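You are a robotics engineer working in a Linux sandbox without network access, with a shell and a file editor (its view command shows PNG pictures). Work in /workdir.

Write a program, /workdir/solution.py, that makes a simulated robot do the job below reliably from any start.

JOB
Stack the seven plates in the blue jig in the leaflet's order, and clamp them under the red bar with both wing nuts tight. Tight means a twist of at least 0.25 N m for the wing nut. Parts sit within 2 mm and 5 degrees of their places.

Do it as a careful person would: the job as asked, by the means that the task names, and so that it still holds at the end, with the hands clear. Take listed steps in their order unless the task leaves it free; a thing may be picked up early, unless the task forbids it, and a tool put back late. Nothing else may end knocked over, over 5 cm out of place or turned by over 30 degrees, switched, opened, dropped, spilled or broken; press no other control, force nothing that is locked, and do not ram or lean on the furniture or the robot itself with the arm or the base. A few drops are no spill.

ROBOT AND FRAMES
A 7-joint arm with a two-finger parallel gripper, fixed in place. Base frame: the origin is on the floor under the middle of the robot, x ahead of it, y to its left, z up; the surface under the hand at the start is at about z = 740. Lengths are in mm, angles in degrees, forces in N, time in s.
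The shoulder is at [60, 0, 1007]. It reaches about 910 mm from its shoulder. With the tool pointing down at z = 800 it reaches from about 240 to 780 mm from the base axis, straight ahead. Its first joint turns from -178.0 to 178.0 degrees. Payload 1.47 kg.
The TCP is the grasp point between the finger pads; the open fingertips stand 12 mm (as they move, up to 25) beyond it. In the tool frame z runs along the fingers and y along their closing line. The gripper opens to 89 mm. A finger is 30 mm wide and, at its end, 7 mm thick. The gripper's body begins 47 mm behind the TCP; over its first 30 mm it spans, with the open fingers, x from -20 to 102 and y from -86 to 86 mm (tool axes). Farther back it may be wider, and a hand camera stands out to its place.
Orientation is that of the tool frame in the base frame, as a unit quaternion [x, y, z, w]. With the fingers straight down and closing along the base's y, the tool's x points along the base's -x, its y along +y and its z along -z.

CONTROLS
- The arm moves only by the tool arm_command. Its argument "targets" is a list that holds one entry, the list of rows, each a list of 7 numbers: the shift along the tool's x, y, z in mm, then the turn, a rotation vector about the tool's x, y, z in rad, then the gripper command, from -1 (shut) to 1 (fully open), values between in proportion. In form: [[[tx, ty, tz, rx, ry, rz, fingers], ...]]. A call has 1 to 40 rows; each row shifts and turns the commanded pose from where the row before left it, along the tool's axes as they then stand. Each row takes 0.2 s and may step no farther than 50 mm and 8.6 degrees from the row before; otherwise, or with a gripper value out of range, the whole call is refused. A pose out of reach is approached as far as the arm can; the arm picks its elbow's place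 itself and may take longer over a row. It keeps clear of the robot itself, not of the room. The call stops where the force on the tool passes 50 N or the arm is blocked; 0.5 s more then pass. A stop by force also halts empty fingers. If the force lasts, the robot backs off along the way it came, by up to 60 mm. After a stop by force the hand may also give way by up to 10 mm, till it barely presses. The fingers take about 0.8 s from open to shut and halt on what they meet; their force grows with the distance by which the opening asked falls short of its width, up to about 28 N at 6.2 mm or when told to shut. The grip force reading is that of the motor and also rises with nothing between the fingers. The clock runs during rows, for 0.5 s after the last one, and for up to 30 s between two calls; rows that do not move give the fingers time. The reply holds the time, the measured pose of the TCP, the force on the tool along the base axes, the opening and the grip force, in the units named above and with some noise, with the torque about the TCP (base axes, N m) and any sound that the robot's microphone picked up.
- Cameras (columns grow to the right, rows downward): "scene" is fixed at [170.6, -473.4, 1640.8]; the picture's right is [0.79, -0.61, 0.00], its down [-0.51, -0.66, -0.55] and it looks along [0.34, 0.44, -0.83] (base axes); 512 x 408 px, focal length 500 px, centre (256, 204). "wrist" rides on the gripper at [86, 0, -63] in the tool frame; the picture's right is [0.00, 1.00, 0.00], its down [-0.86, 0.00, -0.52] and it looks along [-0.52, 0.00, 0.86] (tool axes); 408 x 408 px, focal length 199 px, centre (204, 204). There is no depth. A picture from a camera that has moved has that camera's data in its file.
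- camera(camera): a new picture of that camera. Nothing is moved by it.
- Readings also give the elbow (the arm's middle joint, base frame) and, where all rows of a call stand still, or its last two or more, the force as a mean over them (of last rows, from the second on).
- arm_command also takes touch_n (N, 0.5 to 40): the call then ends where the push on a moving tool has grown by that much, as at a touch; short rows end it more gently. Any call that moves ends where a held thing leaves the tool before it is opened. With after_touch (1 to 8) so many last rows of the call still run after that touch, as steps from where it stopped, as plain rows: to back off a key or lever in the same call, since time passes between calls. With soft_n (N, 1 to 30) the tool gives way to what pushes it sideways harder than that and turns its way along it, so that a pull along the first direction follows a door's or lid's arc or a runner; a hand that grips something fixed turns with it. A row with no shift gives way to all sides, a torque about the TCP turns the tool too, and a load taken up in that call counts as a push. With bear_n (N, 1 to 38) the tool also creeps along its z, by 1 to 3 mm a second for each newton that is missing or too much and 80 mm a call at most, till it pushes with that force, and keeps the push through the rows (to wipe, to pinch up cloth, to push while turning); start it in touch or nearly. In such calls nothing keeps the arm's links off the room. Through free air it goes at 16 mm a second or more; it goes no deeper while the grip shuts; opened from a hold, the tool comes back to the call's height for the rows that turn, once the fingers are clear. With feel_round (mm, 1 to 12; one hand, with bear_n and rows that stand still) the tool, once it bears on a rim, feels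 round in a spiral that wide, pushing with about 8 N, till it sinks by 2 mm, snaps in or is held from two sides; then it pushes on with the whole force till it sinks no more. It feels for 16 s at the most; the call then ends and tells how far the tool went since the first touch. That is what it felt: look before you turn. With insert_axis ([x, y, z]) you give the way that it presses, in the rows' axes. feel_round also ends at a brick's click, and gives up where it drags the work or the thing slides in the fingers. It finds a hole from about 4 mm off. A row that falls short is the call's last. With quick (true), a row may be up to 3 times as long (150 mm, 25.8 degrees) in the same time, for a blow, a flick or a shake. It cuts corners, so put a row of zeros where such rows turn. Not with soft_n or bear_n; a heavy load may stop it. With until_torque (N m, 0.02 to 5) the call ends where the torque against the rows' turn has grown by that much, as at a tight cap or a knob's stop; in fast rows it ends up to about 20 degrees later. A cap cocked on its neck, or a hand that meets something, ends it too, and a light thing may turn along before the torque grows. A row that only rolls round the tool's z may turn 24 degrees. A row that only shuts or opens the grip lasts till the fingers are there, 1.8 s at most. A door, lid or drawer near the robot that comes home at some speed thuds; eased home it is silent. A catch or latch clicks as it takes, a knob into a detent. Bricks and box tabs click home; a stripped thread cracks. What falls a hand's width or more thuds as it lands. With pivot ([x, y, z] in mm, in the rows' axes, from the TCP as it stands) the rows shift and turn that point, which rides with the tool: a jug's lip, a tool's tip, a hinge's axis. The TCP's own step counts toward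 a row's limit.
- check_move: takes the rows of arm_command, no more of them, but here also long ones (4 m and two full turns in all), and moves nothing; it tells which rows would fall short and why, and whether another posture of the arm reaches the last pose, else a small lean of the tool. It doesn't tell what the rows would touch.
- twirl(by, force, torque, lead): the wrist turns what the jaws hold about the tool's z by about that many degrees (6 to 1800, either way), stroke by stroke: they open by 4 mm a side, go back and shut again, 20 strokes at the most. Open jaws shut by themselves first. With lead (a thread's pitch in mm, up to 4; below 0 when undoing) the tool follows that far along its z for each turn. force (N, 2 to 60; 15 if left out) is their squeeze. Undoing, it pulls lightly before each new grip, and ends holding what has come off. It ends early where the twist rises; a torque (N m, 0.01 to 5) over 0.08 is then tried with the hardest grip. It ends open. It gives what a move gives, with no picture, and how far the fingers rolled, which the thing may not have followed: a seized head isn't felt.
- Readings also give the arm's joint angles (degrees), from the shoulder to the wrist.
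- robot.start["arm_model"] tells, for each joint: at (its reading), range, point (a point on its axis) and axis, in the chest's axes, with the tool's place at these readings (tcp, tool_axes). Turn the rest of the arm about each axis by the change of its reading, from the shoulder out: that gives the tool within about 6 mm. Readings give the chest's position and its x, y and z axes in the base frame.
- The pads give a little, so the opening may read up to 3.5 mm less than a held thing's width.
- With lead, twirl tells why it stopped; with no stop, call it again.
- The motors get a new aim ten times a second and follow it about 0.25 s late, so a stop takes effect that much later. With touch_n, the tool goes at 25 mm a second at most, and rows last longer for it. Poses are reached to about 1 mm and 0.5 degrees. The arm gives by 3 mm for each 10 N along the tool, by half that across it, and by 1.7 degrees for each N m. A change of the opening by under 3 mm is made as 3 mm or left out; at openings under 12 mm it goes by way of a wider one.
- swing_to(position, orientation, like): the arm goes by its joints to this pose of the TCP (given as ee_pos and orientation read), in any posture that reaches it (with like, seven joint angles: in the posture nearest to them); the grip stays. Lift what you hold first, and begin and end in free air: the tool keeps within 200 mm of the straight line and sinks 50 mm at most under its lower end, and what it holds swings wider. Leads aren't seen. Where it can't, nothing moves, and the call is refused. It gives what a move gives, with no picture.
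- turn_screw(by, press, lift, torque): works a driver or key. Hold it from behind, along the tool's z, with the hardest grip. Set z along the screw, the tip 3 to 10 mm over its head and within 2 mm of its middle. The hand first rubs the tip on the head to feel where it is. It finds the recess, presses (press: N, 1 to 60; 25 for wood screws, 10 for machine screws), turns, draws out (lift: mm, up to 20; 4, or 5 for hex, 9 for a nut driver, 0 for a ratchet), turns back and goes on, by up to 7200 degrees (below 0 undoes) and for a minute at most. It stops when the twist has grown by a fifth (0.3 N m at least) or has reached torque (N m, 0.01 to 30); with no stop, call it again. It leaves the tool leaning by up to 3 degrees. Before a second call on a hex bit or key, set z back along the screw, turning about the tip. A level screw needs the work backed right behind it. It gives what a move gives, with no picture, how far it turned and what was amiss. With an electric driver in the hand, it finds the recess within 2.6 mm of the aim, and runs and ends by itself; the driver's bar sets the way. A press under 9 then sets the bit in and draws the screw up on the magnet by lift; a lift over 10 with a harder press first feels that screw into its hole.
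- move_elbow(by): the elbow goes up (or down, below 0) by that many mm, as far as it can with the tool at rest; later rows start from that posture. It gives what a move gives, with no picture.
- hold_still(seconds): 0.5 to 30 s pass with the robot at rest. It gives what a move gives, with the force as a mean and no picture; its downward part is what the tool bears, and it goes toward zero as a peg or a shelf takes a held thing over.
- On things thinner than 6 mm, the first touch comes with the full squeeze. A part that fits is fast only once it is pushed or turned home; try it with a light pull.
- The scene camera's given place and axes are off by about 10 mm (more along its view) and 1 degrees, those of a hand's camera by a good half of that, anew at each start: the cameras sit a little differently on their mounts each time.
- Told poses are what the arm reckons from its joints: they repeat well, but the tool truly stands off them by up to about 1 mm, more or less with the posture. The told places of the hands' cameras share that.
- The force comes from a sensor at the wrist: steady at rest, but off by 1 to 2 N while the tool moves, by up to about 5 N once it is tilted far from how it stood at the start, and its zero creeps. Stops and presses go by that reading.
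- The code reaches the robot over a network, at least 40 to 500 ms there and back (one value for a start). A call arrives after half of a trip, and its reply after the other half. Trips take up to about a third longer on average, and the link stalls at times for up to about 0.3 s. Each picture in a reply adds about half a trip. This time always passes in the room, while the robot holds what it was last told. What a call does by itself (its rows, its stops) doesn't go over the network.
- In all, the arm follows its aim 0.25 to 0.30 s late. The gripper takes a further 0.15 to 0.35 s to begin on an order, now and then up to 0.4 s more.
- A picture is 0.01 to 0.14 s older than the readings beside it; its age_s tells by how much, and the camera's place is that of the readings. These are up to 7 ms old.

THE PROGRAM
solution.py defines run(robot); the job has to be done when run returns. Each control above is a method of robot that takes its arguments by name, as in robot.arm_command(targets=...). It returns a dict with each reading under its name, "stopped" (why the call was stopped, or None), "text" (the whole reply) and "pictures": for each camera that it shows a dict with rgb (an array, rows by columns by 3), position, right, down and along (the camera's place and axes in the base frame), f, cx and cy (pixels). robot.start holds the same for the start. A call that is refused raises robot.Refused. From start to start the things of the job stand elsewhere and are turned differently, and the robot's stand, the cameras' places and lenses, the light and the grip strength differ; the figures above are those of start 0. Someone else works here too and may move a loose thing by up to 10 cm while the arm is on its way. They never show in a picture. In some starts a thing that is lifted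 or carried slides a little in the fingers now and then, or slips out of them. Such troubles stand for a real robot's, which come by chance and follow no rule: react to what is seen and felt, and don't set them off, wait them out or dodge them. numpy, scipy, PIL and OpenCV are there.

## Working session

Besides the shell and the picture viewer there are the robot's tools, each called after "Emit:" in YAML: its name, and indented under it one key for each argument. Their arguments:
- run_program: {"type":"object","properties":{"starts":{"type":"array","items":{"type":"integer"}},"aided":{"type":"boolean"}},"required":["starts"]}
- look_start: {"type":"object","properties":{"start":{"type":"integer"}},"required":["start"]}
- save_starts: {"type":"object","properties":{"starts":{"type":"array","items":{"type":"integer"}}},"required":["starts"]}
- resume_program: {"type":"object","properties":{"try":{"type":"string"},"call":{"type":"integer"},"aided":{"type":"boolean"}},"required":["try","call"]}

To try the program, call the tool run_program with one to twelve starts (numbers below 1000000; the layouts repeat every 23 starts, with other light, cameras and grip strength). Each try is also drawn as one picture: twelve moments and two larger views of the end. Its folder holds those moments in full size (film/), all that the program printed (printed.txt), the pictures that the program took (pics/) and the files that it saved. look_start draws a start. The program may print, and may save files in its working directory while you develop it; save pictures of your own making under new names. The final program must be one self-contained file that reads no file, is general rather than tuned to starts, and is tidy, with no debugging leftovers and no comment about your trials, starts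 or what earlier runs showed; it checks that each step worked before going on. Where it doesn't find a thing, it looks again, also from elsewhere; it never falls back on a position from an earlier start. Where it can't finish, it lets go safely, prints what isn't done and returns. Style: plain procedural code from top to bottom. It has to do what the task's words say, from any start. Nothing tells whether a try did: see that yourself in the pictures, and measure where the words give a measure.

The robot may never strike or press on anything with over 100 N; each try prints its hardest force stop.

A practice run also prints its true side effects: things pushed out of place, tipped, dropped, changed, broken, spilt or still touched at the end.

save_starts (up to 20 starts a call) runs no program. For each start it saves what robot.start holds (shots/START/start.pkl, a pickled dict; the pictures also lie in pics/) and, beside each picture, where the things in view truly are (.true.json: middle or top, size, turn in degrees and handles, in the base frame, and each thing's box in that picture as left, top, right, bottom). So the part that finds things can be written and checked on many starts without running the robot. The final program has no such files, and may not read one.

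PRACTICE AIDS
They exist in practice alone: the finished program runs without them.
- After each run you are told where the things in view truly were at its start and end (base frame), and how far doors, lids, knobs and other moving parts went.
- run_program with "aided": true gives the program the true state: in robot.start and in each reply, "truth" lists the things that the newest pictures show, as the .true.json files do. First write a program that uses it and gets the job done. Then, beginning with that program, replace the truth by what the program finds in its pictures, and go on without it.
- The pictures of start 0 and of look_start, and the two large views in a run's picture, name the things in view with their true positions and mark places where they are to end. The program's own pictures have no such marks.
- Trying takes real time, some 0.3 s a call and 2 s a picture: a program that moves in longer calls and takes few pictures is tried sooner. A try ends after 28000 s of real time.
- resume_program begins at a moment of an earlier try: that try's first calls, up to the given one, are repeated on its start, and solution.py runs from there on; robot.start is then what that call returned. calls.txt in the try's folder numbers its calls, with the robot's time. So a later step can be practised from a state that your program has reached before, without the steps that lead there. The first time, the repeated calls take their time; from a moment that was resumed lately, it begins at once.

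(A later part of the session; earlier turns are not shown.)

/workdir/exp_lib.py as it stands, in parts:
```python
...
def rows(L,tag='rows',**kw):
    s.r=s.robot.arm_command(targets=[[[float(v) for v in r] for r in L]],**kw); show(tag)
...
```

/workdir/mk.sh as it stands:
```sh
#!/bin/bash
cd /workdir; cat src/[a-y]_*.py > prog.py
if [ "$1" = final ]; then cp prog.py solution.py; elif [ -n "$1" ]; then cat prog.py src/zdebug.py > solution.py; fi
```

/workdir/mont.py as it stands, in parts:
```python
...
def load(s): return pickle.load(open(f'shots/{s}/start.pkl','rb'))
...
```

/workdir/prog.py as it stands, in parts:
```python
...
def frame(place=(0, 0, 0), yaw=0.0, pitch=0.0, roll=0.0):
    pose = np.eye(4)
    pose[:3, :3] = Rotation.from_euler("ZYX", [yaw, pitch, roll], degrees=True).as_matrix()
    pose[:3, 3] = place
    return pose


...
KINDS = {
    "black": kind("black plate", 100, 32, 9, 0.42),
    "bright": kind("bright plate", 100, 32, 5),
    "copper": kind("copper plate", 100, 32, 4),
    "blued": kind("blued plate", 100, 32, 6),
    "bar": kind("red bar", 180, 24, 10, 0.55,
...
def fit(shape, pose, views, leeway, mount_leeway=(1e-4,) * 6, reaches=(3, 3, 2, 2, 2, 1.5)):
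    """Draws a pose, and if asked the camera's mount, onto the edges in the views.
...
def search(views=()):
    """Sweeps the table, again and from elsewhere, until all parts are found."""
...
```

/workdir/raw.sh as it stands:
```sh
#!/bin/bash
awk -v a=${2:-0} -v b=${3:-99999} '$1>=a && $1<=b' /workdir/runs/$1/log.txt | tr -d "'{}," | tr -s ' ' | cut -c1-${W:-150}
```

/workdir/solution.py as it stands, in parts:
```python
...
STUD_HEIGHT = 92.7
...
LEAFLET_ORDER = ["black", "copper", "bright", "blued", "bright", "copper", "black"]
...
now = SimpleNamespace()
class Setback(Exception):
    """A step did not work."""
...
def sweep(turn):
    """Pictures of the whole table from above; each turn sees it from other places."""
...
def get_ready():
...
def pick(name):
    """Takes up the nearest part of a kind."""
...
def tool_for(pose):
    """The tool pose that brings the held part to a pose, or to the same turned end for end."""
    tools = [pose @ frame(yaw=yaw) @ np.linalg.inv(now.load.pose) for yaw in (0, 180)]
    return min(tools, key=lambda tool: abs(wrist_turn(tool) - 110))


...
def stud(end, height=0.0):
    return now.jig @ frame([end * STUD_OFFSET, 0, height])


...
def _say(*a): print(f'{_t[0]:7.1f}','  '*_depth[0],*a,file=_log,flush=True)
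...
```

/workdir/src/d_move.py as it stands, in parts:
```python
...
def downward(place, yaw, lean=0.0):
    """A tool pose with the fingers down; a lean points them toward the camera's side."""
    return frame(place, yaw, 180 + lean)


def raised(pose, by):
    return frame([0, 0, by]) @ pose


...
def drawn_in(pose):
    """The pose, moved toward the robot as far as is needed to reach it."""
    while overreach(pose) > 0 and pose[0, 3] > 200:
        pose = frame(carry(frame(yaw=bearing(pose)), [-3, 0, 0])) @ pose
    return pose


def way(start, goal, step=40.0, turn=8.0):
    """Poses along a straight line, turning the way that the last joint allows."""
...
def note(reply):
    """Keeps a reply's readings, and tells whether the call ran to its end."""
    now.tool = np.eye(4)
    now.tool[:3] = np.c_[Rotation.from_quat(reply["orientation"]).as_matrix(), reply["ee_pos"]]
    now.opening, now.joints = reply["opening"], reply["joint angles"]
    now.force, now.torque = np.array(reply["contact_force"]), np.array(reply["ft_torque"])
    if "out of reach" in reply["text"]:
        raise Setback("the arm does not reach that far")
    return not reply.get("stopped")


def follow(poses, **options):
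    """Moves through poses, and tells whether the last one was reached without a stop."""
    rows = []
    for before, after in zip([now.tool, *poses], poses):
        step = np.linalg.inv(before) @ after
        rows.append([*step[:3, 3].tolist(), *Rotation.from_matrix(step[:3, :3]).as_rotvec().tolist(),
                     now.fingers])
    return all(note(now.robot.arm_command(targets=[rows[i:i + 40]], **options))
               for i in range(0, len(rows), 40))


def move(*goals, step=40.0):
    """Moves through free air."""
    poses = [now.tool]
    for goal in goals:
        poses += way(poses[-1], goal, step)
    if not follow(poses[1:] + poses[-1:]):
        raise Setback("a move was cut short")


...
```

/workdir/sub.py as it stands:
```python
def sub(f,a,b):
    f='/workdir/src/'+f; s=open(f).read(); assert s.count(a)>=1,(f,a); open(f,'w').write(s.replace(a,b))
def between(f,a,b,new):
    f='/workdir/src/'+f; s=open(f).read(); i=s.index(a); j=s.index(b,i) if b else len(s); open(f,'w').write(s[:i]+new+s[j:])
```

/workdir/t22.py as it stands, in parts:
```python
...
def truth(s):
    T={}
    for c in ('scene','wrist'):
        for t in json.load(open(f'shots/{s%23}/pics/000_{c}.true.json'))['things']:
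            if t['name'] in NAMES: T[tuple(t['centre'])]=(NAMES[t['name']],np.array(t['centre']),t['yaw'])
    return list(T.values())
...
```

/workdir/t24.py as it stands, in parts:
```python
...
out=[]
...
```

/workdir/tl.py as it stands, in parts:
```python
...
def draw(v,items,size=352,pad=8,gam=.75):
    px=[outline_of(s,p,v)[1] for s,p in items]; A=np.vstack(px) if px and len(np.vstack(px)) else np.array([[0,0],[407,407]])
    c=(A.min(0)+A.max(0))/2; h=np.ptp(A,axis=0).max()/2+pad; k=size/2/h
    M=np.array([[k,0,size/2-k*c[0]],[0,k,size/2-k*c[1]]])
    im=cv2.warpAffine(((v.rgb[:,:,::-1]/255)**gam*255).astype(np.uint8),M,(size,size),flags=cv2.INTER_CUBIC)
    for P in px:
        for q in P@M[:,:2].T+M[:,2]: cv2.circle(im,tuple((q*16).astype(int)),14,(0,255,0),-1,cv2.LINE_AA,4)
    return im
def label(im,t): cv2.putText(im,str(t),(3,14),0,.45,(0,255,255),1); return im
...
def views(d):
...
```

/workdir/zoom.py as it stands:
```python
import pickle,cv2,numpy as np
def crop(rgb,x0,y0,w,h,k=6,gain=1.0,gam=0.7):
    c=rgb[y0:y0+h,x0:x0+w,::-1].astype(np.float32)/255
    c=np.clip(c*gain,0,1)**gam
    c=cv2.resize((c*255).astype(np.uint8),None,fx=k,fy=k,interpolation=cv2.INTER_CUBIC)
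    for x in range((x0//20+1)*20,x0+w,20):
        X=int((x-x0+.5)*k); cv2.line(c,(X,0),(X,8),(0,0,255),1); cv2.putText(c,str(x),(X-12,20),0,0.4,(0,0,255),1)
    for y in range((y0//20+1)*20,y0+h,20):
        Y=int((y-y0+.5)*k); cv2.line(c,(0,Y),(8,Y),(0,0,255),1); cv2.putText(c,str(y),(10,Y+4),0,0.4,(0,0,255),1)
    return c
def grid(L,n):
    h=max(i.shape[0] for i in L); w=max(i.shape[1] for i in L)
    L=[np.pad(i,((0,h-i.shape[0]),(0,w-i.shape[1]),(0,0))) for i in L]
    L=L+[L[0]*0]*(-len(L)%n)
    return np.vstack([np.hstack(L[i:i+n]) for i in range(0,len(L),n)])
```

```bash
cd /workdir && cat > t25.py <<'E'
from tl import *
import re,ast
def fl(s): return [float(x) for x in re.findall(r'-?\d+\.\d+',s)]
def cases():
  for d in (50,51,52,53,55,56,57,58,59,60,61):
    L=open(f'runs/016_start{d}/log.txt').read().split('\n'); W=views(f'016_start{d}')
    for i,l in enumerate(L):
        if '> check_place' in l and "'nut'" in l and 'True' in L[i+2]:
            v=W[int(L[i+1].split()[3])]; p=fl(L[i+3].split('pose')[1]); yield d,'table',v,frame([p[0],p[1],740],p[3])
        if '> check_hold' in l and 'None' in L[i+2] and abs(abs(fl(L[i+2])[4])-90)<5:
            v=W[int(L[i+1].split()[3])]; p=fl(L[i+2])[1:]; yield d,'hand',v,v.tool@frame(pitch=180)@frame(p[:3],p[3])
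if __name__=='__main__':
  sh=KINDS['nut'].shape; out={}; ims=[]
  for d,k,v,p in cases():
    q=fit(sh,p,[v],(9,9,9,.1,.1,5)); q=fit(sh,q,[v],(9,9,9,.1,.1,5))
    if k=='table': out.setdefault(d,[]).append(f'T{q[2,3]-740:.1f}')
    else:
        h=frame(pitch=180)@np.linalg.inv(v.tool)@q; out.setdefault(d,[]).append(f'H{h[0,3]:.1f},{h[2,3]:.1f}')
        if len(ims)<8 and d in (50,52,57,59): ims.append(label(draw(v,[(sh,q)],size=380,pad=6),d))
  for d in out: print(d,*out[d])
  cv2.imwrite('v/a.png',grid(ims,4))
E
python3 t25.py
```

```text
50 T-1.3 H1.7,-28.8 T-1.5 H1.5,-29.8
51 T-1.3 H1.5,-28.4 T-1.7 H2.1,-27.8
52 T-1.3 H2.4,-30.0 T-2.4 H2.5,-28.7
53 T-1.2 H1.6,-28.2 T-1.0 H2.1,-28.0
55 T-0.6 H2.1,-28.3 T-0.2 H2.5,-28.4
56 T0.7 T-0.9 H1.3,-31.1 T-1.7 H1.9,-31.1
57 T-1.0 H2.2,-28.0 T-0.8 H0.9,-26.9
58 T-1.2 T-0.9 H2.5,-29.8 T-0.4 H1.9,-31.8
59 T-0.8 T-2.6 H1.1,-30.2 T-1.0 H3.0,-29.3 T-2.1 H4.0,-30.7 T-1.6 H4.2,-29.6 T-2.5 H3.7,-30.8 T-1.5 H3.7,-30.3 T-1.6 H4.5,-29.8
60 T-1.7 H2.7,-28.4 T-2.2 H1.4,-27.2
61 T-1.7 T-0.9 H1.8,-28.2 T-1.2 H1.5,-27.4
```

View /workdir/v/a.png

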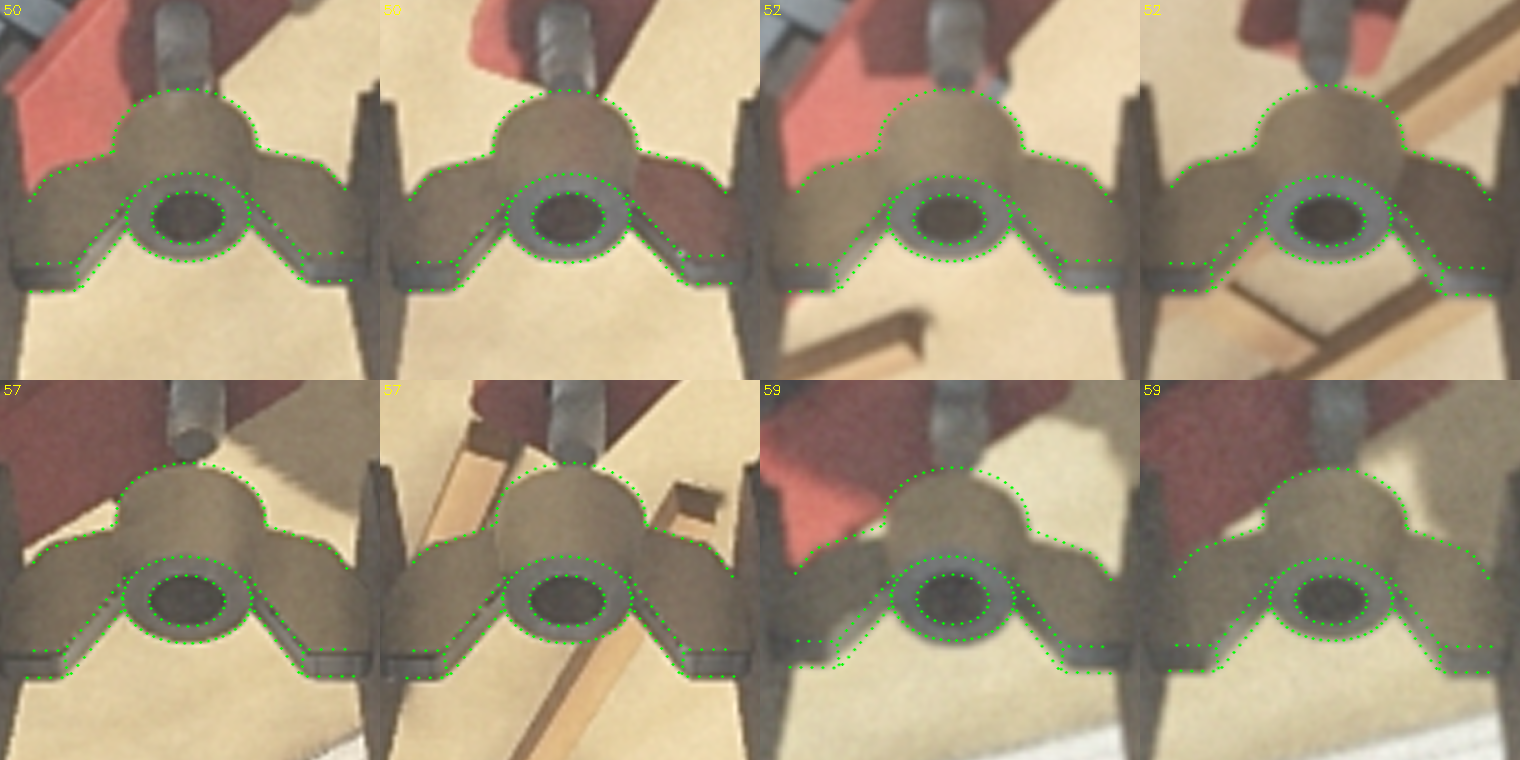

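```bash
cd /workdir && python3 - <<'E'
import re,glob
import numpy as np
def fl(s): return [float(x) for x in re.findall(r'-?\d+\.\d+',s)]
R=[]
for f in sorted(glob.glob('runs/016_*/log.txt')):
    L=open(f).read().split('\n'); p=None
    for l in L:
        if '< pick None' in l and "'nut'" not in l: p=fl(l.split('pose')[1]); n=re.search(r"'name': '(\w+)'",l).group(1)
        if '< check_hold' in l and p:
            h=fl(l.split('None')[1]); d=(h[0]+p[0],h[2]+p[2],h[4]-p[4]); R.append(d)
            if abs(d[0])>1.2 or abs(d[1])>1.2 or abs(d[2])>1.5: print(f[9:16],n,np.round(d,1),'lean',p[4],'s',h[5])
            p=None
R=np.array(R); print(len(R),np.median(R,0),np.percentile(np.abs(R),75,axis=0))
E
grep -h "check_place True" runs/016_*/log.txt | grep -o '\[.*\]' | tr -d '[]' | sort -n | head -8 | xargs;  grep -h "< probe" runs/016_start5[0-9]/log.txt | awk '{printf "%s ",$4} $4>72{print ""}'; grep -h "< measure_jig" runs/016_*/log.txt | tr -s ' ' | cut -c1-140; grep -c "> sweep" runs/016_*/log.txt | xargs
```

```text
start48 bright [ 0.3 -2.8  0.4] lean 0.3 s 0.81
start48 black [ 1.1 -3.7  0. ] lean 0.2 s 0.63
start50 copper [-0.1 -2.7  0.2] lean 0.3 s 0.74
start51 bright [-0.1 -4.1  0. ] lean 0.2 s 0.83
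start53 copper [ 0.  -2.4  0.4] lean 0.3 s 0.84
start53 copper [ 0.1 -3.  -0.2] lean 0.4 s 0.86
start53 black [ 0.3 -3.5  0.2] lean 0.2 s 0.76
start57 black [ 0.1 -4.1  0. ] lean 0.1 s 0.66
start57 black [ 0.  -2.9  0.4] lean 0.2 s 0.66
start57 bar [ 1.  -3.4  0.2] lean 20.0 s 0.85
start58 black [ 1.3 -0.3  0. ] lean 0.2 s 0.74
start58 copper [-0.1 -4.3  0.2] lean 0.2 s 0.83
start59 copper [ 0.1 -4.3  0.3] lean 0.0 s 0.68
start59 bar [ 0.  -2.   0.1] lean 0.2 s 0.71
95 [ 0.1 -0.1  0.1] [0.4  0.4  0.25]
0.35 0.45 0.46 0.46 0.47 0.47 0.48 0.5
32.5 36.3 41.2 47.2 52.0 56.1 65.0 74.8 
32.4 36.3 41.1 47.2 52.1 55.9 65.0 74.9 
32.7 36.8 41.5 47.6 52.7 56.5 65.4 75.2 
32.3 36.3 41.4 47.4 52.1 56.1 65.1 74.9 
32.8 36.4 41.5 47.4 52.4 56.5 65.4 75.5 
31.6 35.5 40.6 46.5 51.6 55.2 64.5 74.4 
32.6 36.4 41.3 47.3 52.2 56.5 64.9 75.0 
32.9 36.8 41.8 47.9 52.6 56.7 65.7 75.7 
32.3 36.4 41.2 47.2 52.1 56.1 65.1 74.9 
 55.8 < measure_jig True ([654.7, 9.9, 740.0, 89.9, 0.0], array([-5.33, 2.36, 8.12]), array([-0.02, 0.03, 0.19]), [0.67])
 50.9 < measure_jig True ([604.2, -140.6, 740.0, 89.9, 0.0], array([-2.37, 2.58, -5.08]), array([0.4 , 0.02, 0.84]), [0.63])
 67.1 < measure_jig True ([604.9, -89.1, 740.0, 90.0, 0.0], array([-0.08, -0.37, 3.18]), array([ 0.18, 0.24, -0.46]), [0.66])
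 52.3 < measure_jig True ([605.0, -189.7, 740.0, 89.7, 0.0], array([ 1.83, -3.03, -4.98]), array([0.19, 0.5 , 0.07]), [0.64])
 62.6 < measure_jig True ([655.1, -90.1, 740.0, 90.1, 0.0], array([ 4.65, -2.91, 3.2 ]), array([0.34, 0.69, 0.19]), [0.71])
 64.0 < measure_jig True ([704.5, -89.8, 740.0, 89.8, 0.0], array([1.42, 4.72, 7.46]), array([-0.47, -0.24, 0.53]), [0.65])
 59.1 < measure_jig True ([654.6, -39.7, 740.0, 90.0, 0.0], array([1.72, 3.51, 7.44]), array([ 0.29, 0.15, -0.09]), [0.64])
 53.0 < measure_jig True ([655.0, 9.5, 740.0, 89.8, 0.0], array([ 4.81, -1.48, 9.38]), array([-0.12, 0.48, 0.2 ]), [0.62])
 55.6 < measure_jig True ([605.7, -89.9, 740.0, 90.0, 0.0], array([-2.21, 8.19, 16.7 ]), array([-0.11, -0.05, 0.17]), [0.66])
 48.3 < measure_jig True ([605.0, -39.2, 740.0, 90.1, 0.0], array([ 3.37, -6.02, -4.47]), array([-0.35, 0.09, -0.82]), [0.55])
 63.1 < measure_jig True ([605.2, -39.7, 740.0, 90.0, 0.0], array([-4.09, -0.29, -4.06]), array([-0.75, -0.33, -0.07]), [0.67])
 54.3 < measure_jig True ([654.9, 10.0, 740.0, 89.9, 0.0], array([ 2.36, 7.46, -2.75]), array([-0.49, 0.12, 0.11]), [0.67])
runs/016_start48/log.txt:13 runs/016_start50/log.txt:1 runs/016_start51/log.txt:1 runs/016_start52/log.txt:1 runs/016_start53/log.txt:2 runs/016_start55/log.txt:1 runs/016_start56/log.txt:1 runs/016_start57/log.txt:1 runs/016_start58/log.txt:1 runs/016_start59/log.txt:8 runs/016_start60/log.txt:2 runs/016_start61/log.txt:2
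```

```bash
cd /workdir && python3 - <<'E'
from sub import *
sub('d_move.py','''    if "out of reach" in reply["text"]:
        raise Setback("the arm does not reach that far")
    return not reply.get("stopped")
''','''    return not reply.get("stopped")
''')
between('d_move.py','    return all(note(now.robot.arm_command','def move(','''    for i in range(0, len(rows), 40):
        reply = now.robot.arm_command(targets=[rows[i:i + 40]], **options)
        if not note(reply):
            return False
        if "out of reach" in reply["text"] and np.linalg.norm((now.tool - poses[-1])[:3, 3]) > 3:
            raise Setback("the arm does not reach that far")
    return True


''')
E
./mk.sh dev; cat >> solution.py <<'E'

def _run(robot):
    now.robot, now.fingers, now.load = robot, 1.0, None
    now.jig, now.leaflet, now.parts, now.rails, now.offsets = None, None, [], [], []
    now.todo = [*LEAFLET_ORDER, "bar", "nut", "nut"]
    note(robot.start)
    get_ready()
    rng=np.random.default_rng(int(abs(now.mount[0,3])*1e6))
    for name in rng.permutation([rng.choice(['black','bright']),rng.choice(['copper','blued']),'bar','nut']):
        try:
            name=str(name); pick(name)
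            goal=tool_for(raised(now.jig,STUD_HEIGHT+14)) if name!='nut' else downward(stud(rng.choice([1,-1]),STUD_HEIGHT+40)[:3,3],-45)
            up=drawn_in(raised(now.tool,880-now.tool[2,3])); poses=way(now.tool,up,46)+way(up,raised(goal,880-goal[2,3]),46)
            poses+=poses[-1:]*5
            k=rng.integers(1,len(poses)-4); rows=[]; side=rng.normal()*.06
            for i,(before, after) in enumerate(zip([now.tool, *poses], poses)):
                step = np.linalg.inv(before) @ after
                rows.append([*step[:3, 3].tolist(), *Rotation.from_matrix(step[:3, :3]).as_rotvec().tolist(), -1 if i<k else 0.3])
            now.fingers=.3; note(robot.arm_command(targets=[rows[:40]])); now.load=None; _say('DROP',name,k,len(poses))
            move(drawn_in(raised(now.tool,50)))
        except Setback as e: now.load=None
    _say('FINAL',len(_views)); sweep(0); sweep(1)
    T={}
    for r in (robot.camera(camera='scene'),):
        for t in r['truth']: T[(t['name'],tuple(t['centre']))]=t
    _pk.dump((list(T.values()),now.jig,now.leaflet,now.rails,now.table_tint),open('truth.pkl','wb'))
E
python3 -c "import solution"; python3 -c "
import json;print(json.load(open('/workdir/shots/0/pics/000_scene.true.json'))['things'][0])"
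```

```text
{'name': 'thick black plate', 'centre': [490.0, 120.0, 758.0], 'size': [100.0, 32.0, 9.0], 'yaw': 4.0, 'tilt': 0, 'foot_top_z': [754.0, 763.0], 'box': [183, 152, 229, 187]}
```

Emit:
run_program:
  starts: [69,70,71,72,73,74,75,76,77,78]
  aided: true

```text
start 69: the program ran to its end; ended at 208 s after 123 calls; force stops 0; side effects: none; picture: runs/017_start69/film.png
truly, at the start (base frame, mm): thick black plate middle [490.0, 119.0, 758.0], turned 4.0 degrees; copper plate middle [507.0, -202.0, 756.0], turned 13.0 degrees; bright plate middle [481.0, 239.0, 756.0], turned 4.0 degrees; blued plate middle [533.0, -319.0, 757.0], turned 13.0 degrees; bright plate middle [494.0, 60.0, 756.0], turned 4.0 degrees; copper plate middle [486.0, 179.0, 756.0], turned 4.0 degrees; thick black plate middle [520.0, -261.0, 758.0], turned 13.0 degrees; clamp bar middle [546.0, -378.0, 759.0], turned 13.0 degrees; wing nut middle [459.0, -39.0, 750.0], turned 154.0 degrees; wing nut middle [461.0, -108.0, 750.0], turned 28.0 degrees; plate rest middle [488.0, 149.0, 747.0], turned -86.0 degrees
truly, at the end (base frame, mm): thick black plate middle [522.0, 7.0, 755.0], turned 93.0 degrees; copper plate middle [511.0, -202.0, 756.0], turned 13.0 degrees; bright plate middle [481.0, 239.0, 756.0], turned 4.0 degrees; blued plate middle [533.0, -319.0, 757.0], turned 13.0 degrees; bright plate middle [493.0, 60.0, 756.0], turned 4.0 degrees; copper plate middle [541.0, 139.0, 752.0], turned 54.0 degrees; thick black plate middle [520.0, -261.0, 758.0], turned 13.0 degrees; clamp bar middle [652.0, -128.0, 745.0], turned 73.0 degrees; wing nut middle [419.0, -13.0, 750.0], turned -22.0 degrees; wing nut middle [461.0, -108.0, 750.0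], turned 28.0 degrees; plate rest middle [487.0, 149.0, 747.0], turned -86.0 degrees
end 208 real 259

start 70: the program ran to its end; ended at 203 s after 119 calls; force stops 0; side effects: none; picture: runs/017_start70/film.png
truly, at the start (base frame, mm): thick black plate middle [701.0, 191.0, 758.0], turned -14.0 degrees; copper plate middle [677.0, -256.0, 756.0], turned 10.0 degrees; bright plate middle [729.0, 308.0, 756.0], turned -14.0 degrees; blued plate middle [699.0, -374.0, 757.0], turned 10.0 degrees; bright plate middle [687.0, 133.0, 756.0], turned -14.0 degrees; copper plate middle [715.0, 250.0, 756.0], turned -14.0 degrees; thick black plate middle [688.0, -315.0, 758.0], turned 10.0 degrees; clamp bar middle [710.0, -433.0, 759.0], turned 10.0 degrees; wing nut middle [761.0, -7.0, 750.0], turned -128.0 degrees; wing nut middle [574.0, 28.0, 750.0], turned 139.0 degrees; plate rest middle [708.0, 221.0, 747.0], turned -104.0 degrees
truly, at the end (base frame, mm): thick black plate middle [711.0, -27.0, 758.0], turned 24.0 degrees; copper plate middle [677.0, -256.0, 756.0], turned 10.0 degrees; bright plate middle [729.0, 308.0, 756.0], turned -14.0 degrees; blued plate middle [699.0, -375.0, 757.0], turned 10.0 degrees; bright plate middle [687.0, 133.0, 756.0], turned -14.0 degrees; copper plate middle [715.0, 250.0, 756.0], turned -14.0 degrees; thick black plate middle [688.0, -315.0, 758.0], turned 11.0 degrees; clamp bar middle [699.0, -363.0, 765.0], turned 30.0 degrees; wing nut middle [767.0, -6.0, 750.0], turned -96.0 degrees; wing nut middle [637.0, 39.0, 767.0], turned 147.0 degrees; plate rest middle [708.0, 221.0, 747.0], turned -104.0 degrees
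145 pick the fingers met something over the blued plate
end 203 real 244

start 71: the program ran to its end; ended at 221 s after 120 calls; force stops 0; side effects: none; picture: runs/017_start71/film.png
truly, at the start (base frame, mm): thick black plate middle [658.0, 290.0, 758.0], turned 2.0 degrees; copper plate middle [634.0, -186.0, 756.0], turned -12.0 degrees; bright plate middle [654.0, 410.0, 756.0], turned 2.0 degrees; blued plate middle [609.0, -304.0, 757.0], turned -12.0 degrees; bright plate middle [660.0, 230.0, 756.0], turned 2.0 degrees; copper plate middle [656.0, 350.0, 756.0], turned 2.0 degrees; thick black plate middle [621.0, -245.0, 758.0], turned -12.0 degrees; clamp bar middle [596.0, -362.0, 759.0], turned -12.0 degrees; wing nut middle [557.0, 216.0, 750.0], turned 95.0 degrees; wing nut middle [523.0, -58.0, 750.0], turned -112.0 degrees; plate rest middle [657.0, 320.0, 747.0], turned -88.0 degrees
truly, at the end (base frame, mm): thick black plate middle [658.0, 290.0, 758.0], turned 2.0 degrees; copper plate middle [588.0, -23.0, 742.0], turned 99.0 degrees; bright plate middle [654.0, 410.0, 756.0], turned 2.0 degrees; blued plate middle [609.0, -304.0, 757.0], turned -12.0 degrees; bright plate middle [660.0, 230.0, 756.0], turned 2.0 degrees; copper plate middle [656.0, 350.0, 756.0], turned 2.0 degrees; thick black plate middle [626.0, -226.0, 758.0], turned -3.0 degrees; clamp bar middle [623.0, -163.0, 758.0], turned 23.0 degrees; wing nut middle [557.0, 216.0, 750.0], turned 95.0 degrees; wing nut middle [546.0, -78.0, 748.0], turned -83.0 degrees; plate rest middle [657.0, 320.0, 747.0], turned -88.0 degrees; leaflet middle [878.0, 111.0, 873.0], turned -83.0 degrees
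end 220 real 238

start 72: the program ran to its end; ended at 209 s after 127 calls; force stops 0; side effects: none; picture: runs/017_start72/film.png
truly, at the start (base frame, mm): thick black plate middle [751.0, 138.0, 758.0], turned -15.0 degrees; copper plate middle [630.0, -270.0, 756.0], turned 0.0 degrees; bright plate middle [781.0, 254.0, 756.0], turned -15.0 degrees; blued plate middle [631.0, -390.0, 757.0], turned 0.0 degrees; bright plate middle [735.0, 80.0, 756.0], turned -15.0 degrees; copper plate middle [766.0, 196.0, 756.0], turned -15.0 degrees; thick black plate middle [630.0, -330.0, 758.0], turned 0.0 degrees; clamp bar middle [631.0, -450.0, 759.0], turned 0.0 degrees; wing nut middle [532.0, -357.0, 750.0], turned 33.0 degrees; wing nut middle [498.0, -44.0, 750.0], turned -89.0 degrees
truly, at the end (base frame, mm): thick black plate middle [751.0, 138.0, 758.0], turned -15.0 degrees; copper plate middle [655.0, -255.0, 756.0], turned -6.0 degrees; bright plate middle [781.0, 254.0, 756.0], turned -15.0 degrees; blued plate middle [631.0, -390.0, 757.0], turned 0.0 degrees; bright plate middle [735.0, 80.0, 756.0], turned -15.0 degrees; copper plate middle [766.0, 196.0, 756.0], turned -15.0 degrees; thick black plate middle [636.0, -220.0, 756.0], turned 16.0 degrees; clamp bar middle [719.0, -245.0, 745.0], turned 80.0 degrees; wing nut middle [532.0, -357.0, 750.0], turned 33.0 degrees; wing nut middle [499.0, -44.0, 750.0], turned -84.0 degrees; plate rest middle [758.0, 167.0, 747.0], turned -105.0 degrees
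end 209 real 254

start 73: the program ran to its end; ended at 251 s after 141 calls; force stops 0; side effects: none; picture: runs/017_start73/film.png
truly, at the start (base frame, mm): thick black plate middle [604.0, 141.0, 758.0], turned 23.0 degrees; copper plate middle [463.0, -344.0, 756.0], turned 32.0 degrees; bright plate middle [557.0, 252.0, 756.0], turned 23.0 degrees; blued plate middle [526.0, -446.0, 757.0], turned 32.0 degrees; bright plate middle [627.0, 86.0, 756.0], turned 23.0 degrees; copper plate middle [580.0, 196.0, 756.0], turned 23.0 degrees; thick black plate middle [495.0, -395.0, 758.0], turned 32.0 degrees; clamp bar middle [558.0, -497.0, 759.0], turned 32.0 degrees; wing nut middle [444.0, -212.0, 750.0], turned 76.0 degrees; wing nut middle [756.0, -144.0, 750.0], turned -137.0 degrees; plate rest middle [592.0, 169.0, 747.0], turned -67.0 degrees
truly, at the end (base frame, mm): thick black plate middle [604.0, 141.0, 758.0], turned 23.0 degrees; copper plate middle [463.0, -344.0, 756.0], turned 32.0 degrees; bright plate middle [557.0, 252.0, 756.0], turned 23.0 degrees; blued plate middle [605.0, -140.0, 767.0], turned 90.0 degrees; bright plate middle [627.0, 86.0, 756.0], turned 23.0 degrees; copper plate middle [580.0, 196.0, 756.0], turned 23.0 degrees; thick black plate middle [551.0, -190.0, 756.0], turned 91.0 degrees; clamp bar middle [595.0, -194.0, 809.0], turned 54.0 degrees; wing nut middle [444.0, -212.0, 750.0], turned 76.0 degrees; wing nut middle [793.0, -248.0, 750.0], turned -153.0 degrees; plate rest middle [592.0, 169.0, 747.0], turned -67.0 degrees
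end 251 real 300

start 74: the program ran to its end; ended at 277 s after 168 calls; force stops 0; side effects: none; picture: runs/017_start74/film.png
truly, at the start (base frame, mm): thick black plate middle [534.0, 151.0, 758.0], turned -10.0 degrees; copper plate middle [627.0, -248.0, 756.0], turned -4.0 degrees; bright plate middle [555.0, 269.0, 756.0], turned -10.0 degrees; blued plate middle [620.0, -368.0, 757.0], turned -4.0 degrees; bright plate middle [523.0, 92.0, 756.0], turned -10.0 degrees; copper plate middle [544.0, 210.0, 756.0], turned -10.0 degrees; thick black plate middle [623.0, -308.0, 758.0], turned -4.0 degrees; clamp bar middle [616.0, -428.0, 759.0], turned -4.0 degrees; wing nut middle [721.0, -44.0, 750.0], turned 145.0 degrees; wing nut middle [643.0, 27.0, 750.0], turned -38.0 degrees; plate rest middle [539.0, 181.0, 747.0], turned -100.0 degrees
truly, at the end (base frame, mm): thick black plate middle [534.0, 151.0, 758.0], turned -10.0 degrees; copper plate middle [627.0, -248.0, 756.0], turned -4.0 degrees; bright plate middle [555.0, 269.0, 756.0], turned -10.0 degrees; blued plate middle [614.0, -301.0, 766.0], turned 34.0 degrees; bright plate middle [599.0, -90.0, 780.0], turned 87.0 degrees; copper plate middle [544.0, 210.0, 756.0], turned -10.0 degrees; thick black plate middle [623.0, -308.0, 758.0], turned -3.0 degrees; clamp bar middle [613.0, -425.0, 759.0], turned -1.0 degrees; wing nut middle [721.0, -44.0, 750.0], turned 145.0 degrees; wing nut middle [690.0, -83.0, 748.0], turned 116.0 degrees; plate rest middle [539.0, 181.0, 747.0], turned -100.0 degrees
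end 277 real 317

start 75: the program ran to its end; ended at 215 s after 120 calls; force stops 1, the hardest at 50 N; side effects: none; picture: runs/017_start75/film.png
truly, at the start (base frame, mm): thick black plate middle [669.0, 27.0, 758.0], turned -15.0 degrees; copper plate middle [703.0, -306.0, 756.0], turned -26.0 degrees; bright plate middle [699.0, 143.0, 756.0], turned -15.0 degrees; blued plate middle [651.0, -414.0, 757.0], turned -26.0 degrees; bright plate middle [654.0, -31.0, 756.0], turned -15.0 degrees; copper plate middle [684.0, 85.0, 756.0], turned -15.0 degrees; thick black plate middle [677.0, -360.0, 758.0], turned -26.0 degrees; clamp bar middle [624.0, -468.0, 759.0], turned -26.0 degrees; wing nut middle [477.0, 38.0, 750.0], turned 4.0 degrees; wing nut middle [430.0, -328.0, 750.0], turned 140.0 degrees; plate rest middle [676.0, 56.0, 747.0], turned -105.0 degrees; plate rest middle [664.0, -387.0, 747.0], turned -116.0 degrees
truly, at the end (base frame, mm): thick black plate middle [669.0, 27.0, 758.0], turned -15.0 degrees; copper plate middle [704.0, -307.0, 756.0], turned -23.0 degrees; bright plate middle [699.0, 143.0, 756.0], turned -15.0 degrees; blued plate middle [742.0, -261.0, 753.0], turned 54.0 degrees; bright plate middle [654.0, -31.0, 756.0], turned -15.0 degrees; copper plate middle [684.0, 85.0, 756.0], turned -15.0 degrees; thick black plate middle [605.0, -294.0, 758.0], turned 40.0 degrees; clamp bar middle [600.0, -339.0, 756.0], turned 42.0 degrees; wing nut middle [477.0, 38.0, 750.0], turned 4.0 degrees; wing nut middle [428.0, -321.0, 748.0], turned 25.0 degrees; plate rest middle [676.0, 56.0, 747.0], turned -105.0 degrees
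215 sweep a move was cut short
e "solution.py", line 1147, in _run
    _say('FINAL',len(_views)); sweep(0); sweep(1)
                                         ~~~~~^^^
  File "solution.py", line 1095, in g
    try: r=f(*a,**k)
           ~^^^^^^^^
  File "solution.py", line 664, in sweep
    travel(drawn_in(downward([x, y, 950], -180, lean)))
    ~~~~~~^^^^^^^^^^^^^^^^^^^^^^^^^^^^^^^^^^^^^^^^^^^^^
  File "solution.py", line 631, in travel
    move(*best, goal, step=46.0)
    ~~~~^^^^^^^^^^^^^^^^^^^^^^^^
  File "solution.py", line 586, in move
    raise Setback("a move was cut short")
<run_path>.Setback: a move was cut short

end 215 real 256

start 76: the program ran to its end; ended at 231 s after 124 calls; force stops 0; side effects: none; picture: runs/017_start76/film.png
truly, at the start (base frame, mm): thick black plate middle [683.0, 188.0, 758.0], turned -9.0 degrees; copper plate middle [721.0, -247.0, 756.0], turned -18.0 degrees; bright plate middle [702.0, 306.0, 756.0], turned -9.0 degrees; blued plate middle [683.0, -360.0, 757.0], turned -18.0 degrees; bright plate middle [674.0, 128.0, 756.0], turned -9.0 degrees; copper plate middle [693.0, 247.0, 756.0], turned -9.0 degrees; thick black plate middle [702.0, -303.0, 758.0], turned -18.0 degrees; clamp bar middle [664.0, -417.0, 759.0], turned -18.0 degrees; wing nut middle [546.0, 168.0, 750.0], turned -54.0 degrees; wing nut middle [518.0, 49.0, 750.0], turned -90.0 degrees
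truly, at the end (base frame, mm): thick black plate middle [683.0, 188.0, 758.0], turned -9.0 degrees; copper plate middle [723.0, -248.0, 756.0], turned -18.0 degrees; bright plate middle [702.0, 306.0, 756.0], turned -9.0 degrees; blued plate middle [683.0, -360.0, 757.0], turned -18.0 degrees; bright plate middle [674.0, 128.0, 756.0], turned -9.0 degrees; copper plate middle [693.0, 247.0, 756.0], turned -9.0 degrees; thick black plate middle [671.0, -197.0, 758.0], turned 33.0 degrees; clamp bar middle [699.0, -216.0, 762.0], turned 37.0 degrees; wing nut middle [546.0, 168.0, 750.0], turned -54.0 degrees; wing nut middle [539.0, 17.0, 748.0], turned 60.0 degrees; plate rest middle [688.0, 217.0, 747.0], turned -99.0 degrees
168 pick the fingers met something over the copper plate
end 230 real 263

start 77: the program ran to its end; ended at 220 s after 125 calls; force stops 0; side effects: none; picture: runs/017_start77/film.png
truly, at the start (base frame, mm): thick black plate middle [653.0, 181.0, 758.0], turned -26.0 degrees; copper plate middle [710.0, -288.0, 756.0], turned -4.0 degrees; bright plate middle [705.0, 289.0, 756.0], turned -26.0 degrees; blued plate middle [703.0, -408.0, 757.0], turned -4.0 degrees; bright plate middle [626.0, 127.0, 756.0], turned -26.0 degrees; copper plate middle [679.0, 235.0, 756.0], turned -26.0 degrees; thick black plate middle [707.0, -348.0, 758.0], turned -4.0 degrees; clamp bar middle [699.0, -468.0, 759.0], turned -4.0 degrees; wing nut middle [744.0, 0.0, 750.0], turned 70.0 degrees; wing nut middle [742.0, -162.0, 750.0], turned 40.0 degrees; plate rest middle [705.0, -378.0, 747.0], turned -94.0 degrees
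truly, at the end (base frame, mm): thick black plate middle [653.0, 181.0, 758.0], turned -26.0 degrees; copper plate middle [716.0, -291.0, 756.0], turned -3.0 degrees; bright plate middle [705.0, 289.0, 756.0], turned -26.0 degrees; blued plate middle [660.0, -83.0, 789.0], turned 113.0 degrees; bright plate middle [701.0, -90.0, 766.0], turned 35.0 degrees; copper plate middle [679.0, 235.0, 756.0], turned -26.0 degrees; thick black plate middle [707.0, -348.0, 758.0], turned -4.0 degrees; clamp bar middle [673.0, -212.0, 759.0], turned 71.0 degrees; wing nut middle [744.0, 0.0, 750.0], turned 70.0 degrees; wing nut middle [730.0, -133.0, 750.0], turned -105.0 degrees; plate rest middle [666.0, 208.0, 747.0], turned -116.0 degrees
end 219 real 256

start 78: the program ran to its end; ended at 185 s after 114 calls; force stops 0; side effects: none; picture: runs/017_start78/film.png
truly, at the start (base frame, mm): thick black plate middle [717.0, 144.0, 758.0], turned 4.0 degrees; copper plate middle [650.0, -292.0, 756.0], turned 9.0 degrees; bright plate middle [709.0, 264.0, 756.0], turned 4.0 degrees; blued plate middle [668.0, -411.0, 757.0], turned 9.0 degrees; bright plate middle [721.0, 84.0, 756.0], turned 4.0 degrees; copper plate middle [713.0, 204.0, 756.0], turned 4.0 degrees; thick black plate middle [659.0, -352.0, 758.0], turned 9.0 degrees; clamp bar middle [677.0, -470.0, 759.0], turned 9.0 degrees; wing nut middle [605.0, 108.0, 750.0], turned 156.0 degrees; wing nut middle [604.0, -94.0, 750.0], turned -31.0 degrees; plate rest middle [664.0, -381.0, 747.0], turned -81.0 degrees
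truly, at the end (base frame, mm): thick black plate middle [708.0, -84.0, 790.0], turned 101.0 degrees; copper plate middle [650.0, -290.0, 756.0], turned 5.0 degrees; bright plate middle [709.0, 264.0, 756.0], turned 4.0 degrees; blued plate middle [672.0, -383.0, 757.0], turned 8.0 degrees; bright plate middle [721.0, 84.0, 756.0], turned 4.0 degrees; copper plate middle [713.0, 204.0, 756.0], turned 4.0 degrees; thick black plate middle [659.0, -351.0, 758.0], turned 9.0 degrees; clamp bar middle [699.0, -254.0, 759.0], turned 41.0 degrees; wing nut middle [605.0, 108.0, 750.0], turned 156.0 degrees; wing nut middle [607.0, -8.0, 750.0], turned -21.0 degrees; plate rest middle [715.0, 174.0, 747.0], turned -86.0 degrees
113 pick the wing nut is not where it was
end 185 real 226
```

```bash
cd /workdir && W=250 ./raw.sh 017_start75 207 216 | grep -v '^ *$' | head -8; grep "< take_stock" runs/017_start75/log.txt | cut -c1-80; cat > t26.py <<'E'
from tl import *
import re
def scene(s):
    d=f'017_start{s}'; W=views(d); L=open(f'runs/{d}/log.txt').read()
    k=int(re.search(r'FINAL (\d+)',L).group(1))
    T,now.jig,now.leaflet,now.rails,now.table_tint=pickle.load(open(f'runs/{d}/truth.pkl','rb'))
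    return W[k:k+8],W[k+8:],T
S=(69,70,71,72,73,74,76,77,78)
if __name__=='__main__':
    ims=[]
    for s in S:
        a,b,T=scene(s)
        print(s,[(t['name'][:6],t['tilt']) for t in T if t.get('tilt')])
        v=min(a+b,key=lambda v:np.linalg.norm(v.eye[:2,3]-now.jig[:2,3]-[0,-60]))
        ims.append(cv2.resize(v.rgb[10:290,:,::-1].astype(np.uint8),None,fx=1.3,fy=1.3,interpolation=cv2.INTER_CUBIC))
    cv2.imwrite('v/a.png',grid(ims,3))
E
python3 t26.py
```

```text
 207.7 . 114 [539.4 -209.7 949.2 -179.7 31.8] F [-0.1 0.2 0.1] T [-0.01 -0.01 -0.01] o 88.3 j3 -31 mean force:[-0.17 0.57 0.02]
 207.7 * view 36 [539.5 -209.6 949.3 -179.7 31.8]
 210.3 . 116 [540.6 -0.2 950.2 179.9 32.3] F [-0.3 0.2 0.1] T [-0.02 -0.04 -0.01] o 88.3 j3 0 mean force:[-0.27 0.65 0.15]
 210.3 * view 37 [540.5 -0.0 950.0 179.9 32.3]
 212.9 . 118 [540.0 209.2 949.1 180.0 32.0] F [-0.3 0.5 0.1] T [-0.06 -0.02 -0.04] o 88.3 j3 31 mean force:[-0.35 0.55 0.01]
 212.9 * view 38 [540.0 209.0 949.3 180.0 32.0]
 215.1 . 120 [539.3 364.4 949.2 -179.8 31.9] F [-0.8 0.4 -0.5] T [-0.03 -0.14 -0.01] o 88.3 j3 37 stopped in row 7: the force on the tool passed its limit at 50 N (the readings are from af stops so far:1 the hardest at 50 N stopped in r:the force on 
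 215.1 ! sweep a move was cut short
   51.6  < take_stock True ([794.0, -302.0, 740.0, 4.0, 0.0], [('blued', [650.9,
69 [('thick ', 168), ('copper', 13), ('wing n', 180)]
70 [('thick ', 15), ('wing n', 22)]
71 [('copper', 180), ('clamp ', 9), ('wing n', 102)]
72 [('copper', 180), ('thick ', 90), ('clamp ', 180)]
73 [('thick ', 90), ('wing n', 83)]
74 [('bright', 72), ('wing n', 102)]
76 [('thick ', 25), ('clamp ', 168), ('wing n', 102)]
77 [('blued ', 37), ('bright', 37), ('clamp ', 171)]
78 [('thick ', 26), ('clamp ', 13)]
```

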